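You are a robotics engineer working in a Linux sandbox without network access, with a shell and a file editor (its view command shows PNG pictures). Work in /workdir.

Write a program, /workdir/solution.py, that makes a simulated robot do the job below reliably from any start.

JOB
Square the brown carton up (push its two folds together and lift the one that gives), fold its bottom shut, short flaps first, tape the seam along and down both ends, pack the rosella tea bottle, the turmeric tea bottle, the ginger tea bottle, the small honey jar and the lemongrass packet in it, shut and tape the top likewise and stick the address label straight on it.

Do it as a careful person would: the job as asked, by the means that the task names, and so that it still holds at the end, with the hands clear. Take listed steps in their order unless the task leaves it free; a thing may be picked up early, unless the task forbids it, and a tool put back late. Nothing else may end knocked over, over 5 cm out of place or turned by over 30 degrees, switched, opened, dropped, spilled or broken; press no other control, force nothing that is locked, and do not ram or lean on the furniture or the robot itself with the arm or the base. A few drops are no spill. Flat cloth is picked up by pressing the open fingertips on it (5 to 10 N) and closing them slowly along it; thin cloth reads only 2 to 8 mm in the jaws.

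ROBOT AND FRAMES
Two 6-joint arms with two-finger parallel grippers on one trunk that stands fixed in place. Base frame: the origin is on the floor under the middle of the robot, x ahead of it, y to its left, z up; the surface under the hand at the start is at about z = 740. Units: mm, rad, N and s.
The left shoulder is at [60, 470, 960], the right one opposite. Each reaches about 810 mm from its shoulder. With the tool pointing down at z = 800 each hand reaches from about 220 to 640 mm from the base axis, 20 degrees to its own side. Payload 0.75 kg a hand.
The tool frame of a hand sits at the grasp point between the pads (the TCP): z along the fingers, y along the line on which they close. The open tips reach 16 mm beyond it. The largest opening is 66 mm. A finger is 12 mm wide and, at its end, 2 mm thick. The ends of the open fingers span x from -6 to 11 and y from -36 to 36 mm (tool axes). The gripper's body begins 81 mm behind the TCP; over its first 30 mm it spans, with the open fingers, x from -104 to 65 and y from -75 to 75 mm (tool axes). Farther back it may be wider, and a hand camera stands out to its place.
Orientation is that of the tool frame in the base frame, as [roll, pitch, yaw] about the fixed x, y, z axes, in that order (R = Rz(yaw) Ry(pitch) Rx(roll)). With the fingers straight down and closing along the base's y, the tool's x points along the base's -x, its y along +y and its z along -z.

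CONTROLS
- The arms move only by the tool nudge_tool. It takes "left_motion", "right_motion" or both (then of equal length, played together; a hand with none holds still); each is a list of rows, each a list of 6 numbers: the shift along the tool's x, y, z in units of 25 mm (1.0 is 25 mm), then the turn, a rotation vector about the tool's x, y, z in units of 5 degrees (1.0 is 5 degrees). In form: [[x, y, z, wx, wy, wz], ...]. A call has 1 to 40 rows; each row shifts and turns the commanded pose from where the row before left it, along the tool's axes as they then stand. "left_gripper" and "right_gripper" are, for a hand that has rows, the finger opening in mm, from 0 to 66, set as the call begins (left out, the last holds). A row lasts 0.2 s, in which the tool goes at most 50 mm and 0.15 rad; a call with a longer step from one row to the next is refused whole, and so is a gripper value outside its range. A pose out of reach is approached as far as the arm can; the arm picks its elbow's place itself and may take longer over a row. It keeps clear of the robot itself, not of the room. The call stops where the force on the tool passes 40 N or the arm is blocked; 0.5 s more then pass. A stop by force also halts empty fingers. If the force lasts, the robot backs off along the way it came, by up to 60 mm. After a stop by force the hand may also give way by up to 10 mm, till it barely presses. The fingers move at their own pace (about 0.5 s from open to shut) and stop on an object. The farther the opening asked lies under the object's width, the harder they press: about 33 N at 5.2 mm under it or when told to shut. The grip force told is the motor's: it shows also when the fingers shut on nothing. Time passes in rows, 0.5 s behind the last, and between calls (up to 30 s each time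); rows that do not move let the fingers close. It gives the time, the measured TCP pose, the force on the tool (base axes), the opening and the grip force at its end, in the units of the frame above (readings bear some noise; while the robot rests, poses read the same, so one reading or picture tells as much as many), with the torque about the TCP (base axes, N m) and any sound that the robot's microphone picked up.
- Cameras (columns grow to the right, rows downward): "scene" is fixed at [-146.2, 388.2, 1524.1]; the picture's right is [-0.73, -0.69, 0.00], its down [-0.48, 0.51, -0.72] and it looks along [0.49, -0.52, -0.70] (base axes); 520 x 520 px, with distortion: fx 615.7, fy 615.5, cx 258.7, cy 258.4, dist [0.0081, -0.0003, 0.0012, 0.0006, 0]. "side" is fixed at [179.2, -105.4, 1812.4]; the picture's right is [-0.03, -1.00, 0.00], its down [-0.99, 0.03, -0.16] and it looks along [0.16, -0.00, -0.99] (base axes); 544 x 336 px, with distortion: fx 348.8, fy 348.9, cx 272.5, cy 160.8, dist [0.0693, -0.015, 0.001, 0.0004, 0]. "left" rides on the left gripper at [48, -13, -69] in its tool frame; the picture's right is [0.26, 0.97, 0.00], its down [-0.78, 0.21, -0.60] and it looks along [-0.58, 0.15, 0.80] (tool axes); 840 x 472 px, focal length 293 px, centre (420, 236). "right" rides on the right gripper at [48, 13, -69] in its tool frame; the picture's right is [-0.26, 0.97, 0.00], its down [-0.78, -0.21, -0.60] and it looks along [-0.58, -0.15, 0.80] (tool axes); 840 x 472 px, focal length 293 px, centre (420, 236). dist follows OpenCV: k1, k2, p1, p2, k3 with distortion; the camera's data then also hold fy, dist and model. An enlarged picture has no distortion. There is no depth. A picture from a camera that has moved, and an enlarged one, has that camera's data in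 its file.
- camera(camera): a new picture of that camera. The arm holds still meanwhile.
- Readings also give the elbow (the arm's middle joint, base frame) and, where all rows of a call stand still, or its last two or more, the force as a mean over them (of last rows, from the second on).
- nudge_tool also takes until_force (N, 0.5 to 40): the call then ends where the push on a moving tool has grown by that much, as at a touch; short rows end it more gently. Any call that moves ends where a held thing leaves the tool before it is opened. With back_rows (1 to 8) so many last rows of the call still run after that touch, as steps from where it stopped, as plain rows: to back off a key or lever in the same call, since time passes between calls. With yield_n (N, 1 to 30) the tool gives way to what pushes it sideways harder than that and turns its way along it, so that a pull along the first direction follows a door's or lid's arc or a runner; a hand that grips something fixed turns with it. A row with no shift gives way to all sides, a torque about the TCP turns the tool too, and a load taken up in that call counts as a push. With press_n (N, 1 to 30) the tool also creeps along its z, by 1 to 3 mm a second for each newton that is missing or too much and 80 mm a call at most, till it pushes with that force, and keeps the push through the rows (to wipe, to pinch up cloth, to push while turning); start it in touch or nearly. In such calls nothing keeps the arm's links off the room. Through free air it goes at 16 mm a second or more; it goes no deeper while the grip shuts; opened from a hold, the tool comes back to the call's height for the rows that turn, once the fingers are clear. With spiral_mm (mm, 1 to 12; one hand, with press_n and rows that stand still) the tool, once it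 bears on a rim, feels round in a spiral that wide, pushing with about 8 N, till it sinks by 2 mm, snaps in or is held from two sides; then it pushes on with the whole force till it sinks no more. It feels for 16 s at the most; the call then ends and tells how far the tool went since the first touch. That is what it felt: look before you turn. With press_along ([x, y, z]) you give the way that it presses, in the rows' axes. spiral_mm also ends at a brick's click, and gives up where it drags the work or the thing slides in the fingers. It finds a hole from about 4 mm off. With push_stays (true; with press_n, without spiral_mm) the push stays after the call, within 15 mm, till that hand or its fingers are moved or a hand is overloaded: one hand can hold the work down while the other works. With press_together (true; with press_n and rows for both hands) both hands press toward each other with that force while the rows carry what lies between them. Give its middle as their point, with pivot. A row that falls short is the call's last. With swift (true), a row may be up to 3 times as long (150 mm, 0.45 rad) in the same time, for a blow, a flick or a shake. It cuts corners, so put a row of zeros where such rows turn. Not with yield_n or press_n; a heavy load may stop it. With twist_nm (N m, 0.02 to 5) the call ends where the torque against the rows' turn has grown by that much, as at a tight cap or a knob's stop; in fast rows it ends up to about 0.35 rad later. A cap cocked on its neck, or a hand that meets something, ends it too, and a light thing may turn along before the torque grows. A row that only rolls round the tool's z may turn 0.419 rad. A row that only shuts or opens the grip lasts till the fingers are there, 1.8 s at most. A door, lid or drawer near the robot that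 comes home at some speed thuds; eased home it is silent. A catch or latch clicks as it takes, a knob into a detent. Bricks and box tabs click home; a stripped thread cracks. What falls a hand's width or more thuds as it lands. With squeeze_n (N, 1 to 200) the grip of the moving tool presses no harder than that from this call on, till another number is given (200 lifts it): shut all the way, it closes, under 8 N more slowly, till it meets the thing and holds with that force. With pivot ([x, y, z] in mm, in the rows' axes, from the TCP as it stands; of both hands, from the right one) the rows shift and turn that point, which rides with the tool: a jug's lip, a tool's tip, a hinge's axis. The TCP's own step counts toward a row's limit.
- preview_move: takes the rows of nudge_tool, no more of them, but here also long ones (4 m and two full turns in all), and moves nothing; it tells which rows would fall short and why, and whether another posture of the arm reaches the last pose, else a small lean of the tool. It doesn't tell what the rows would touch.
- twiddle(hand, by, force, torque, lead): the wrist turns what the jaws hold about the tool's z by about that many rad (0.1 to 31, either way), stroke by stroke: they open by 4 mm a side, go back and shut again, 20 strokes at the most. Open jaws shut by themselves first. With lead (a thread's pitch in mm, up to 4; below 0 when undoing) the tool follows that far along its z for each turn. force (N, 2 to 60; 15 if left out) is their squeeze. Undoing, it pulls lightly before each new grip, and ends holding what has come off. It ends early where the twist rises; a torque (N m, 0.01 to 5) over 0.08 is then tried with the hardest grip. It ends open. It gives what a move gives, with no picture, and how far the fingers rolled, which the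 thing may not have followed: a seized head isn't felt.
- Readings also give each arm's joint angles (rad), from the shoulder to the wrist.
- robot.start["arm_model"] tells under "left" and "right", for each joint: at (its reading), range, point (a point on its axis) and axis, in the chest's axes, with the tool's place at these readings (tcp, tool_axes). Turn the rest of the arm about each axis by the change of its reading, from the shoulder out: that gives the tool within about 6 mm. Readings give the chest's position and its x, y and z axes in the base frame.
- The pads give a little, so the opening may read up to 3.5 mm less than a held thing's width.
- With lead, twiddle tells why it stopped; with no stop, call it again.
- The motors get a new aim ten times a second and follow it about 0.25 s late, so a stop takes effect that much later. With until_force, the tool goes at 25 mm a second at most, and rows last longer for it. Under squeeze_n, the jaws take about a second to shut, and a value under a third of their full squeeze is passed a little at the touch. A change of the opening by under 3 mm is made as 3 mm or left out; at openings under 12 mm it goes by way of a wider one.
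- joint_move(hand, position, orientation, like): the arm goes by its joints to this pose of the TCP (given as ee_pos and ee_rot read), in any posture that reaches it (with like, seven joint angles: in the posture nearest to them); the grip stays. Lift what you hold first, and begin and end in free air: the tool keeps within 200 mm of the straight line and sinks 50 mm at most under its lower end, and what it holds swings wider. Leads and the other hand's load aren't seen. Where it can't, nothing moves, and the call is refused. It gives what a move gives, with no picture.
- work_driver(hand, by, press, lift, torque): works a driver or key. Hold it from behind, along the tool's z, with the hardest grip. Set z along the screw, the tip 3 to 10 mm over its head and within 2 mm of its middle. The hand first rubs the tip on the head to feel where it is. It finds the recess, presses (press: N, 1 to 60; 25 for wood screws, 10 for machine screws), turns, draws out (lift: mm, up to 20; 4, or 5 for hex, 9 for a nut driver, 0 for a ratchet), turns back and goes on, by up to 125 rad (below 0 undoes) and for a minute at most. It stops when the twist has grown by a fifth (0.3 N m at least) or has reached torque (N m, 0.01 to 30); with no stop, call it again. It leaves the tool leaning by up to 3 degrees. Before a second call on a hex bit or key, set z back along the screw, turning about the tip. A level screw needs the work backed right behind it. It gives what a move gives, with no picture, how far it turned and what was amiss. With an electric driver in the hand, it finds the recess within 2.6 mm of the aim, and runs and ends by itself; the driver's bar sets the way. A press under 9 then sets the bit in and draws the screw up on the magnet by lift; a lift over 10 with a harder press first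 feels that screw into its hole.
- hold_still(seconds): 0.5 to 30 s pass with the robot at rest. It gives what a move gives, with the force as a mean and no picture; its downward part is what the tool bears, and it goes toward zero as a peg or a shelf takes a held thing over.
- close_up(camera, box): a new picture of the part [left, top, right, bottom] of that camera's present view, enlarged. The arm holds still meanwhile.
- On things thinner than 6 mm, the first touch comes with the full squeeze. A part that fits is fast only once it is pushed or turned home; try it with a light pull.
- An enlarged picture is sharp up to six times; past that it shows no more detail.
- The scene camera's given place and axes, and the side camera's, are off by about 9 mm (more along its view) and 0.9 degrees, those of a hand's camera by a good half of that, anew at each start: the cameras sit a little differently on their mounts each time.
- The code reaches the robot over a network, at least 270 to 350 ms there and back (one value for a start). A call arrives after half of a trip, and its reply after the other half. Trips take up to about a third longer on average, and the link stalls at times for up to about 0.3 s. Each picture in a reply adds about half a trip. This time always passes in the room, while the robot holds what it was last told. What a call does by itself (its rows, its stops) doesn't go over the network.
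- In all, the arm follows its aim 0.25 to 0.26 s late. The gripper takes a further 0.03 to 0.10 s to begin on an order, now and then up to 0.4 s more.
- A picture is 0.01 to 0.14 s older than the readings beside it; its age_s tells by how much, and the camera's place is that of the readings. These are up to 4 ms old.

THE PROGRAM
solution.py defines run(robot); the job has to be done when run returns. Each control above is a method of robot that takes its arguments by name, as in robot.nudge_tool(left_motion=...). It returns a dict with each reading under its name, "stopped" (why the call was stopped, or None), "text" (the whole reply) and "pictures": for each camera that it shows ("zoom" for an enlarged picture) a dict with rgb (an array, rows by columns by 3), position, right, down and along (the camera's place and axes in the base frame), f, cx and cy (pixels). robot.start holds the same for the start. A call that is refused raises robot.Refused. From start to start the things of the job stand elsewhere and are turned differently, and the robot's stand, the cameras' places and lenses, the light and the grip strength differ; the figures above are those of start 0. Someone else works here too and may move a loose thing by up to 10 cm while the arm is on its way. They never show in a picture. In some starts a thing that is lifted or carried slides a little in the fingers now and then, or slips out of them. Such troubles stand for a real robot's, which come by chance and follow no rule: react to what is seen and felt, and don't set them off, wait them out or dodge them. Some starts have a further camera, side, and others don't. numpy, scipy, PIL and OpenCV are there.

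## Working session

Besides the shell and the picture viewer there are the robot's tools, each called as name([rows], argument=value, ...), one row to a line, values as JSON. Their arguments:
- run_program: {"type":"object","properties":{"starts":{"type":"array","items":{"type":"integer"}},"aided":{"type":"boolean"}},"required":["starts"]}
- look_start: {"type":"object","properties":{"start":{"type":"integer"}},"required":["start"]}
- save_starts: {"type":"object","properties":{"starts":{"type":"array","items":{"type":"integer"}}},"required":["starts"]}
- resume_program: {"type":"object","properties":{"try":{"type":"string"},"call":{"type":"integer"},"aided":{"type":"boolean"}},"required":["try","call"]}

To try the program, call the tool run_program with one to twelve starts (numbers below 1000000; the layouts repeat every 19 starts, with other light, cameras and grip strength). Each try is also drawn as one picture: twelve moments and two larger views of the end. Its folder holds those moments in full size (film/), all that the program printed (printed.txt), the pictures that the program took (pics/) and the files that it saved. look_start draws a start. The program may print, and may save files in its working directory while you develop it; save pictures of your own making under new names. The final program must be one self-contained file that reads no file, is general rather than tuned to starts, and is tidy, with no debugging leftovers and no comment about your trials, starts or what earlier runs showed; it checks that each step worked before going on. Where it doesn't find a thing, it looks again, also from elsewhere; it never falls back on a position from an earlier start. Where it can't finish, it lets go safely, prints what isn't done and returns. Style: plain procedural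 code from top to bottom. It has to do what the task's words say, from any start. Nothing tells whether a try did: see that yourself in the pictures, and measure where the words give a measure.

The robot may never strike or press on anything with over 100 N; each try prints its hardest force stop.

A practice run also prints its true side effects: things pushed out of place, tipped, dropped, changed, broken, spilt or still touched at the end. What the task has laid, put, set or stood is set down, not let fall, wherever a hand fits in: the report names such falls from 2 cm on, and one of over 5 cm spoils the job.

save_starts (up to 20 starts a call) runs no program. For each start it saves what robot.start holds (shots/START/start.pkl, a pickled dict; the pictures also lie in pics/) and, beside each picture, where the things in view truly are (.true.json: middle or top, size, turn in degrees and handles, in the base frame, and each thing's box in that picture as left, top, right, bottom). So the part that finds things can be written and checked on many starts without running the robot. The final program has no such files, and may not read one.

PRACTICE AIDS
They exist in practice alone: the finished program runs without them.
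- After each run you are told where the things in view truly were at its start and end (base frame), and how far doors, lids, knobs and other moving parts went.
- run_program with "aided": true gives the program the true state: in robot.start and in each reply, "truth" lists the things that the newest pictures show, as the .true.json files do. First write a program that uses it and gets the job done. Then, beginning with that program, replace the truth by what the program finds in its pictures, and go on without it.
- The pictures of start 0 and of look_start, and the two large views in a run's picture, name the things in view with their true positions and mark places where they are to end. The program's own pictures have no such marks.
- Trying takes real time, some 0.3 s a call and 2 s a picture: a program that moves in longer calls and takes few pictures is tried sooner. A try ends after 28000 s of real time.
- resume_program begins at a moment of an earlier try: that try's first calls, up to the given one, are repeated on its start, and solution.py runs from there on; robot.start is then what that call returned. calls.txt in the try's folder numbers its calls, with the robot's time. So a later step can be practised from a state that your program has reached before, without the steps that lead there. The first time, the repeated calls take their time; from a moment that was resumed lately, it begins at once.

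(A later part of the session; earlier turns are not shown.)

```bash
cd /workdir/dev; ./lg 083 27 8 8 | grep -B7 TROUBLE | cut -c1-200; ./lg 083 27 7 7 | cut -c1-200 | head -90
```

```text
roll #1152 [140 0 60] [0 0] fk [-3 138 1] true [-4 136 6] g 21.6
roll #1153 [124 -15 60] [0 0] fk [-1 124 -16] true [0 123 -12] g 21.6
roll #1154 [124 -15 60] [-8 0] fk [0 119 -9] rip true [-2 123 -10] g 22.0
roll #1155 [124 -33 60] [-8 0] fk [7 117 -7] true [-2 123 -12] g 22.3
roll #1156 [124 -33 60] [-9.5 0.] fk [7 116 -7] true [-4 123 -11] g 22.3
roll #1157 [124 -33 60] [-11. 0.] fk [8 116 -7] true [-3 124 -12] g 22.3
roll #1158 [124 -53 60] [-11. 0.] fk [12 120 -14] true [-5 124 -13] g 22.0
TROUBLE the tape gun does not follow the carton
--
roll #1245 [124 -15 60] [0 0] fk [-1 124 -15] true [-2 122 -11] g 21.6
roll #1246 [124 -15 60] [-8 0] fk [1 119 -9] rip true [-2 123 -11] g 22.0
roll #1247 [124 -33 60] [-8 0] fk [7 118 -7] true [-4 123 -12] g 22.3
roll #1248 [124 -33 60] [-9.5 0.] fk [8 118 -8] true [-4 123 -11] g 22.3
roll #1249 [124 -33 60] [-11. 0.] fk [8 118 -8] true [-2 123 -12] g 22.3
roll #1250 [124 -53 60] [-11. 0.] fk [12 123 -16] true [-5 123 -12] g 22.0
roll #1251 [124 -53 48] [-6.5 0.] fk [12 124 -16] true [-3 122 -10] g 21.6
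TROUBLE the tape gun does not follow the carton
--
roll #1338 [124 -15 60] [0 0] fk [-2 123 -16] true [-3 122 -11] g 21.6
roll #1339 [124 -15 60] [-8 0] fk [0 117 -8] rip true [-3 122 -10] g 22.3
roll #1340 [124 -33 60] [-8 0] fk [6 116 -8] true [-5 122 -11] g 22.3
roll #1341 [124 -33 60] [-9.5 0.] fk [7 116 -8] true [-6 122 -11] g 22.3
roll #1342 [124 -33 60] [-11. 0.] fk [7 116 -8] true [-4 122 -11] g 22.3
roll #1343 [124 -53 60] [-11. 0.] fk [12 121 -17] true [-7 122 -11] g 22.0
roll #1344 [124 -53 48] [-6.5 0.] fk [11 124 -18] true [-7 122 -9] g 21.6
TROUBLE the tape gun does not follow the carton
## 083_start27
== 7 folding the top 907 1643
fold 0 behind [0. 2.] #916 t=1663 |l [206 -138 938] e=[0 1 0] F=[0 -2 4] g=0.0 |r [463 -249 946] e=[1 -1 2] F=[2 0 3] g=0.0
 C=[328 -236 807] 158.7/90 bt=-36 ft=-35 lb=90 lw=87 rb=90 rw=87
fold 0 behind [-1. 5.] #917 t=1664 |l [227 -146 937] e=[1 0 -1] F=[-2 12 0] g=0.0 |r [446 -242 944] e=[4 -2 3] F=[11 5 1] g=0.0
 C=[328 -236 807] 158.7/90 bt=-36 ft=-35 lb=90 lt=5 lw=87 rb=90 rw=87
fold 20 behind [4. 5.] #918 t=1666 |l [241 -153 934] e=[-5 1 -2] F=[-5 13 1] g=0.0 |r [428 -237 937] e=[4 -4 1] F=[4 -1 5] g=0.0
 C=[328 -236 807] 158.7/90 bt=-36 ft=-35 lb=90 lt=22 lw=87 rb=90 rt=11 rw=87
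fold 45 behind [4. -0.] #919 t=1668 |l [256 -163 923] e=[-10 -2 -2] F=[-7 9 4] g=0.0 |r [411 -230 921] e=[1 -4 -2] F=[-3 -4 2] g=0.0
 C=[328 -236 807] 158.7/90 bt=-36 ft=-35 lb=90 lt=48 lw=87 rb=90 rt=34 rw=87
fold 60 behind [3. -2.] #920 t=1670 |l [266 -166 914] e=[-7 -2 -1] F=[-6 10 4] g=0.0 |r [404 -227 910] e=[0 -3 -3] F=[-5 -5 2] g=0.0
 C=[328 -236 807] 158.7/90 bt=-36 ft=-35 lb=90 lt=63 lw=87 rt=51 rw=87
fold 75 behind [-4. -3.] #921 t=1671 |l [276 -168 898] e=[-4 -2 -5] F=[-5 11 4] g=0.0 |r [401 -225 898] e=[0 -3 -3] F=[-6 -5 4] g=0.0
 C=[328 -236 807] 158.7/90 bt=-36 ft=-35 lb=90 lt=76 lw=87 rb=90 rt=74 rw=87
fold 90 behind [-4. -4.] #922 t=1672 |l [278 -168 885] e=[-4 -1 -4] F=[-5 10 4] g=0.0 |r [399 -224 885] e=[-1 -4 -4] F=[-9 -6 3] g=0.0
 C=[328 -236 807] 158.7/90 bt=-36 ft=-35 lb=90 lt=90 lw=87 rb=90 rt=91 rw=87
fold 125 behind [-9. -2.] #923 t=1674 |l [269 -162 854] e=[-6 1 -7] F=[0 -2 5] g=0.0 |r [409 -221 860] e=[-1 -3 -2] F=[-10 -5 3] g=0.0
 C=[328 -236 807] 158.7/90 fb=90 ft=-35 lb=90 lt=124 lw=87 rb=90 rt=136 rw=87
fold 60 behind [1. 1.] #924 t=1678 |l [273 -164 915] e=[-1 1 0] F=[5 -17 -2] g=0.0 |r [406 -224 913] e=[2 0 1] F=[10 5 -1] g=0.0
 C=[328 -236 807] 158.7/90 bt=-36 ft=-35 lb=90 lt=64 lw=87 rt=90 rw=87
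carton 0.50 #937 (353,-165,69) shear 3 flaps [-40 -30 96 72] | off [48.1 144.5 5.5] yaw 0.4 th 87 [-35.1, -36.5, 64.1, 89.9]
peak -1 161.09
crease 55 #941 t=1709 |r [450 -174 850] e=[1 -1 -2] F=[1 1 6] g=55.1
 C=[328 -236 807] 158.7/90 bb=90 bt=-36 fb=90 ft=-35 lb=90 lt=131 lw=87
crease 48 #942 t=1711 |r [445 -172 850] e=[0 0 -2] F=[6 3 -2] g=47.5
 C=[328 -236 807] 158.7/90 bb=90 bt=-36 fb=90 ft=-35 lb=90 lt=130 lw=87
crease 40 #943 t=1712 |r [444 -172 849] e=[-4 1 -3] F=[-7 -4 2] g=41.8
 C=[325 -235 807] 158.7/90 bb=90 bt=-36 fb=90 ft=-35 lb=90 lt=135 lw=87
crease 33 #944 t=1714 |r [446 -173 849] e=[-6 2 -3] F=[-12 -6 6] g=36.0
 C=[325 -234 807] 158.7/90 bb=90 bt=-36 fb=90 ft=-35 lb=90 lt=138 lw=87
crease 40 #945 t=1715 |r [447 -172 849] e=[-2 2 -3] F=[8 5 0] g=41.0
 C=[325 -234 807] 158.7/90 bb=90 bt=-36 fb=90 ft=-35 lb=90 lt=137 lw=87
crease 48 #946 t=1717 |r [444 -170 848] e=[-1 2 -3] F=[8 6 0] g=48.2
 C=[325 -234 807] 158.7/90 bb=90 bt=-36 fb=90 ft=-35 lb=90 lt=132 lw=87
crease 55 #947 t=1718 |r [445 -170 847] e=[-3 3 -5] F=[-7 -3 2] g=55.4
 C=[325 -234 807] 158.7/90 bb=90 bt=-36 fb=90 ft=-35 lb=90 lt=131 lw=87
crease 55 #948 t=1723 |r [449 -174 913] e=[1 -1 0] F=[0 0 -5] g=55.4
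 C=[325 -234 807] 158.7/90 bb=90 bt=-36 ft=-35 lb=90 lt=80 lw=87 rt=71
carton 0.50 #957 (349,-163,69) shear 3 flaps [-39 -31 76 90] | off [47.6 143.9 5.5] yaw 0.4 th 87 [-35.1, -36.5, 80.4, 70.7]
peak 1 155.86
crease 55 #961 t=1748 |r [268 -104 850] e=[-1 0 -2] F=[1 2 6] g=55.1
 C=[325 -234 807] 158.7/90 bb=90 bt=-36 fb=90 ft=-35 rb=90 rt=131 rw=87
crease 48 #962 t=1750 |r [273 -106 849] e=[0 -1 -3] F=[-1 -2 4] g=48.2
 C=[325 -234 807] 158.7/90 bb=90 bt=-36 fb=90 ft=-35 rb=90 rt=131 rw=87
crease 39 #963 t=1751 |r [271 -106 849] e=[2 -2 -3] F=[6 7 -3] g=39.6
 C=[326 -235 807] 158.7/90 bb=90 bt=-36 fb=90 ft=-35 rb=90 rt=136 rw=87
crease 31 #964 t=1752 |r [269 -105 849] e=[4 -3 -3] F=[8 7 -4] g=31.0
 C=[328 -236 807] 158.7/90 bb=90 bt=-36 fb=90 ft=-35 rb=90 rt=143 rw=87
crease 22 #965 t=1754 |r [267 -105 849] e=[7 -4 -3] F=[7 6 0] g=29.2
 C=[327 -236 807] 158.7/90 bb=90 bt=-36 fb=90 ft=-35 rb=90 rt=144 rw=87
crease 31 #966 t=1756 |r [267 -105 850] e=[2 -2 -2] F=[-1 -3 2] g=31.3
 C=[326 -236 807] 158.7/90 bb=90 bt=-36 fb=90 ft=-35 rb=90 rt=143 rw=87
crease 39 #967 t=1757 |r [270 -107 849] e=[1 -3 -3] F=[-3 -6 3] g=39.2
 C=[326 -236 807] 158.7/90 bb=90 bt=-36 fb=90 ft=-35 rb=90 rt=136 rw=87
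crease 48 #968 t=1759 |r [273 -110 848] e=[1 -4 -4] F=[-3 -6 1] g=48.6
 C=[326 -236 807] 158.7/90 bb=90 bt=-36 fb=90 ft=-35 rb=90 rt=131 rw=87
crease 55 #969 t=1760 |r [272 -109 849] e=[3 -5 -3] F=[5 7 -2] g=54.7
 C=[326 -236 807] 158.7/90 bb=90 bt=-36 fb=90 ft=-35 rb=90 rt=129 rw=87
crease 55 #970 t=1765 |r [268 -106 912] e=[-1 -1 -1] F=[0 0 -6] g=54.4
 C=[326 -236 807] 158.7/90 bb=90 bt=-36 ft=-35 lt=80 rb=90 rt=93 rw=87
carton 0.48 #979 (352,-166,69) shear 4 flaps [-40 -31 99 90] | off [47.9 144.3 5.5] yaw 0.1 th 87 [-35.1, -36.5, 80.4, 93.1]
fold 0 behind [2. 1.] #986 t=1791 |l [406 -10 948] e=[1 2 1] F=[1 -1 2] g=0.0 |r [289 -319 943] e=[0 -1 2] F=[2 0 4] g=0.0
 C=[326 -236 807] 158.7/90 bt=-36 fb=90 ft=-35 lt=80 rt=93 rw=87
fold 0 behind [-2. 2.] #987 t=1794 |l [379 -84 958] e=[1 -3 11] F=[-4 10 5] g=0.0 |r [315 -250 938] e=[-1 -2 -2] F=[-6 -6 0] g=0.0
 C=[326 -238 807] 157.7/90 fb=90 ft=-5 lt=80 lw=87 rt=92 rw=87
fold 20 behind [2. 1.] #988 t=1796 |l [372 -99 940] e=[2 3 -4] F=[-4 12 1] g=0.0 |r [322 -231 935] e=[-2 -2 -3] F=[-6 -8 1] g=0.0
 C=[328 -222 807] 155.7/90 bt=29 fb=90 lt=80 lw=87 rt=88 rw=87
fold 32 behind [12. 4.] #989 t=1798 |l [380 -102 939] e=[14 10 -1] F=[-4 22 4] g=0.0 |r [324 -228 927] e=[-3 -8 -7] F=[-9 -14 0] g=0.0
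 C=[334 -222 807] 154.7/90 bt=32 fb=90 lt=81 lw=87 rt=88 rw=87
fold 45 behind [23. -0.] #990 t=1799 |l [392 -104 937] e=[29 19 5] F=[-3 21 10] g=0.0 |r [329 -223 916] e=[-2 -12 -12] F=[-14 -18 -1] g=0.0
 C=[341 -218 807] 150.7/90 bt=34 fb=90 lt=81 lw=87 rt=88 rw=87
fold 0 behind [4. -1.] #991 t=1802 |l [383 -79 948] e=[5 2 2] F=[8 -10 -1] g=0.0 |r [316 -248 941] e=[-1 1 0] F=[4 5 -2] g=0.0
 C=[340 -216 807] 151.7/90 bb=90 bt=17 ft=-11 lt=80 lw=87 rt=88 rw=87
TROUBLE a flap does not give
carton 0.53 #1007 (374,-144,61) shear 3 flaps [9 -10 92 86] | off [67.1 141.3 5.5] yaw -0.3 th 87 [-11.0, 4.6, 80.4, 87.3]
carton 0.51 #1015 (373,-148,61) shear 3 flaps [5 -8 92 86] | off [65.5 138. 5.5] yaw -0.4 th 87 [-11.0, 4.6, 80.4, 87.3]
peak -1 143.08
crease 55 #1019 t=1852 |r [466 -171 849] e=[0 -2 -3] F=[2 2 5] g=54.7
 C=[340 -216 807] 151.7/90 bb=90 bt=5 fb=90 ft=-11 lb=90 lt=132 lw=87
crease 48 #1020 t=1853 |r [462 -169 847] e=[-1 -2 -4] F=[10 6 0] g=48.2
 C=[340 -217 807] 151.7/90 bb=90 bt=5 fb=90 ft=-11 lb=90 lt=131 lw=87
crease 41 #1021 t=1855 |r [463 -170 848] e=[-4 -1 -4] F=[-7 -4 3] g=41.4
 C=[337 -215 807] 151.7/90 bb=90 bt=4 fb=90 ft=-11 lb=90 lt=136 lw=87
crease 34 #1022 t=1857 |r [464 -170 848] e=[-6 0 -4] F=[-12 -7 6] g=36.7
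 C=[337 -215 807] 151.7/90 bb=90 bt=4 fb=90 ft=-11 lb=90 lt=138 lw=87
crease 41 #1023 t=1858 |r [464 -169 847] e=[-3 0 -5] F=[6 5 -2] g=41.0
 C=[337 -215 807] 151.7/90 bb=90 bt=4 fb=90 ft=-11 lb=90 lt=137 lw=87
crease 48 #1024 t=1860 |r [461 -166 849] e=[-2 1 -3] F=[8 7 -2] g=48.2
 C=[337 -215 807] 151.7/90 bb=90 bt=4 fb=90 ft=-11 lb=90 lt=131 lw=87
crease 55 #1025 t=1861 |r [463 -167 847] e=[-3 1 -5] F=[-10 -5 2] g=55.4
```

```bash
cd /workdir/dev; ./lg 083 27 8 8 | grep -A14 "138 18 60" | cut -c1-200; grep -n "def audit_roller" -A16 dbg.py; grep -n "def audit_gun" -A14 dbg.py; grep -n "^GUN" -A6 find.py
```

```text
roll #1148 [138 18 60] [0 0] fk [-1 138 17] true [-3 137 19] g 21.6
gauge [0. 2.6 2.7 -0.5] 0.57
 gun off: centre [1.6 -3.7 -0.3] roller [1.4 -4.3 1.8]
roll #1152 [140 0 60] [0 0] fk [-3 138 1] true [-4 136 6] g 21.6
roll #1153 [124 -15 60] [0 0] fk [-1 124 -16] true [0 123 -12] g 21.6
roll #1154 [124 -15 60] [-8 0] fk [0 119 -9] rip true [-2 123 -10] g 22.0
roll #1155 [124 -33 60] [-8 0] fk [7 117 -7] true [-2 123 -12] g 22.3
roll #1156 [124 -33 60] [-9.5 0.] fk [7 116 -7] true [-4 123 -11] g 22.3
roll #1157 [124 -33 60] [-11. 0.] fk [8 116 -7] true [-3 124 -12] g 22.3
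roll #1158 [124 -53 60] [-11. 0.] fk [12 120 -14] true [-5 124 -13] g 22.0
TROUBLE the tape gun does not follow the carton
gauge [-1.3 -2.7 -4.5 0.8] 0.53
 gun off: centre [-0.5 -2.5 -0.1] roller [-0.6 -2.8 0.2]
gun turned by 0
gun 0.76 0.74 (465,-572,22)
--
roll #1240 [138 18 60] [0 0] fk [-1 138 17] true [-4 137 18] g 21.6
gauge [0.2 1.4 3.9 -0.8] 0.57
 gun off: centre [0.9 -3.3 -0.7] roller [0.5 -4.6 0.2]
roll #1244 [140 0 60] [0 0] fk [-2 139 2] true [-1 137 6] g 21.6
roll #1245 [124 -15 60] [0 0] fk [-1 124 -15] true [-2 122 -11] g 21.6
roll #1246 [124 -15 60] [-8 0] fk [1 119 -9] rip true [-2 123 -11] g 22.0
roll #1247 [124 -33 60] [-8 0] fk [7 118 -7] true [-4 123 -12] g 22.3
roll #1248 [124 -33 60] [-9.5 0.] fk [8 118 -8] true [-4 123 -11] g 22.3
roll #1249 [124 -33 60] [-11. 0.] fk [8 118 -8] true [-2 123 -12] g 22.3
roll #1250 [124 -53 60] [-11. 0.] fk [12 123 -16] true [-5 123 -12] g 22.0
roll #1251 [124 -53 48] [-6.5 0.] fk [12 124 -16] true [-3 122 -10] g 21.6
TROUBLE the tape gun does not follow the carton
gauge [-1.8 -0.4 -5.4 1.5] 0.52
 gun off: centre [1. -1.8 -0.4] roller [1.5 -0.3 -0.2]
gun turned by 0
--
roll #1333 [138 18 60] [0 0] fk [-3 138 16] true [-7 136 19] g 21.6
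gauge [0.2 1.4 3.9 -0.8] 0.57
 gun off: centre [1.6 -4. -0.9] roller [0.8 -6.1 -0.3]
roll #1337 [140 0 60] [0 0] fk [-4 138 1] true [-3 137 5] g 21.6
roll #1338 [124 -15 60] [0 0] fk [-2 123 -16] true [-3 122 -11] g 21.6
roll #1339 [124 -15 60] [-8 0] fk [0 117 -8] rip true [-3 122 -10] g 22.3
roll #1340 [124 -33 60] [-8 0] fk [6 116 -8] true [-5 122 -11] g 22.3
roll #1341 [124 -33 60] [-9.5 0.] fk [7 116 -8] true [-6 122 -11] g 22.3
roll #1342 [124 -33 60] [-11. 0.] fk [7 116 -8] true [-4 122 -11] g 22.3
roll #1343 [124 -53 60] [-11. 0.] fk [12 121 -17] true [-7 122 -11] g 22.0
roll #1344 [124 -53 48] [-6.5 0.] fk [11 124 -18] true [-7 122 -9] g 21.6
TROUBLE the tape gun does not follow the carton
gauge [-1.5 -2.4 -3.9 1.6] 0.53
 gun off: centre [0.2 -1.7 0.5] roller [0.9 0.3 0.5]
gun turned by 0
--
roll #1426 [138 18 60] [0 0] fk [-1 140 16] true [-4 139 18] g 21.6
gauge [0.5 1.1 5.1 -1.1] 0.57
 gun off: centre [1.4 -3.7 -0.1] roller [0.8 -5.4 0.2]
roll #1430 [140 0 60] [0 0] fk [-3 139 0] true [-5 138 4] g 21.6
roll #1431 [124 -15 60] [0 0] fk [-1 125 -16] true [-1 124 -12] g 21.6
roll #1432 [124 -15 60] [-8 0] fk [1 120 -9] rip true [-3 125 -12] g 22.3
roll #1433 [124 -33 60] [-8 0] fk [-1 115 -25] rip true [-3 124 -32] g 22.7
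roll #1434 [124 -53 60] [-8 0] fk [-1 114 -43] rip true [-2 124 -52] g 22.7
roll #1435 [124 -53 48] [-6.5 0.] fk [0 111 -48] true [-3 125 -55] g 22.7
roll #1436 [124 -53 40] [-6.5 0.] fk [1 112 -48] snap true [-1 126 -52] g 23.0
gauge [2.2 -0.8 -5.8 -1.] 0.5
 gun off: centre [-0.8 -3.8 0.2] roller [-0.3 -2.4 3.2]
gun turned by 0
gun 0.76 0.73 (466,-572,22)
carton 0.42 #1467 (390,-126,60) shear -1 flaps [101 70 113 90] | off [77.3 132.4 5.5] yaw -0.1 th 89 [90.2, 90.3, 90.0, 90.0]
88:def audit_roller(station, push, heard):
89-    B = G["carton"]["B"]; s = f"roll #{G['n']} {np.round(station).astype(int)} {np.round(push, 1)} fk {at(inv(B) @ tool('right'), G['point']['right']).round().astype(int)} {heard if heard != 'None' else ''}"
90-    T = true_gun(0)
91-    if T is not None: s += f" true {at(inv(B) @ T, ROLLER).round().astype(int)} g {gap('right'):.1f}"
92-    note(s)
93-def spy():
94-    if G.get("spy"): call("camera", camera="side" if "side" in G["fixed"] else "scene")
95-    cs()
96-def _near(kind, p, age=4):
97-    ts = [t for n, t in _goods(age).items() if n.endswith(kind)]
98-    return min(ts, key=lambda t: np.linalg.norm(t["centre"] - p)) if ts else None
99-def audit_held(name, T0, T):
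100-    c = [0, 0, kind_of(name)["height"] / 2]; t = _near(name.split()[0], at(T, c))
101-    if t: note("     held off: before", at(inv(T0), t["centre"]) - c, "after", at(inv(T), t["centre"]) - c, "tilt", t.get("tilt"), round(deg(math.acos(min(1, T0[2, 2]))), 1), round(deg(math.acos(min(1, T[2, 2]))), 1))
102-def audit_packed(name, T):
103-    c = [0, 0, kind_of(name)["height"] / 2]; t = _near(name.split()[0], at(T, c), 6)
104-    if t: note("     true", at(inv(G["carton"]["B"]), t["centre"]), "tilt", t.get("tilt"))
85:def audit_gun(K):
86-    T = true_gun(4)
87-    if T is not None: note("     gun off: centre", at(inv(T), K[:3, 3]), "roller", at(inv(T) @ K, ROLLER) - ROLLER)
88-def audit_roller(station, push, heard):
89-    B = G["carton"]["B"]; s = f"roll #{G['n']} {np.round(station).astype(int)} {np.round(push, 1)} fk {at(inv(B) @ tool('right'), G['point']['right']).round().astype(int)} {heard if heard != 'None' else ''}"
90-    T = true_gun(0)
91-    if T is not None: s += f" true {at(inv(B) @ T, ROLLER).round().astype(int)} g {gap('right'):.1f}"
92-    note(s)
93-def spy():
94-    if G.get("spy"): call("camera", camera="side" if "side" in G["fixed"] else "scene")
95-    cs()
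96-def _near(kind, p, age=4):
97-    ts = [t for n, t in _goods(age).items() if n.endswith(kind)]
98-    return min(ts, key=lambda t: np.linalg.norm(t["centre"] - p)) if ts else None
99-def audit_held(name, T0, T):
13:GUN = [drum((36, 8.5), 54, (-23, 24.5)), drum((36, 8.5), 36, (26, 26.5)), drum((141.5, -50.5), 12, (-26, 26)), block((-153, -24), (-28, -6), (-14, 14))]
14-LABEL = block((-57, 57), (-38, 38), (0,))
15-PLATFORM = np.array([[50, -800, 833], [170, -800, 833], [50, 500, 833], [170, 500, 833]])
16-WHOLE = ((150, 800), (-780, 480))
17-
18-
19-def heading_of(T):
```

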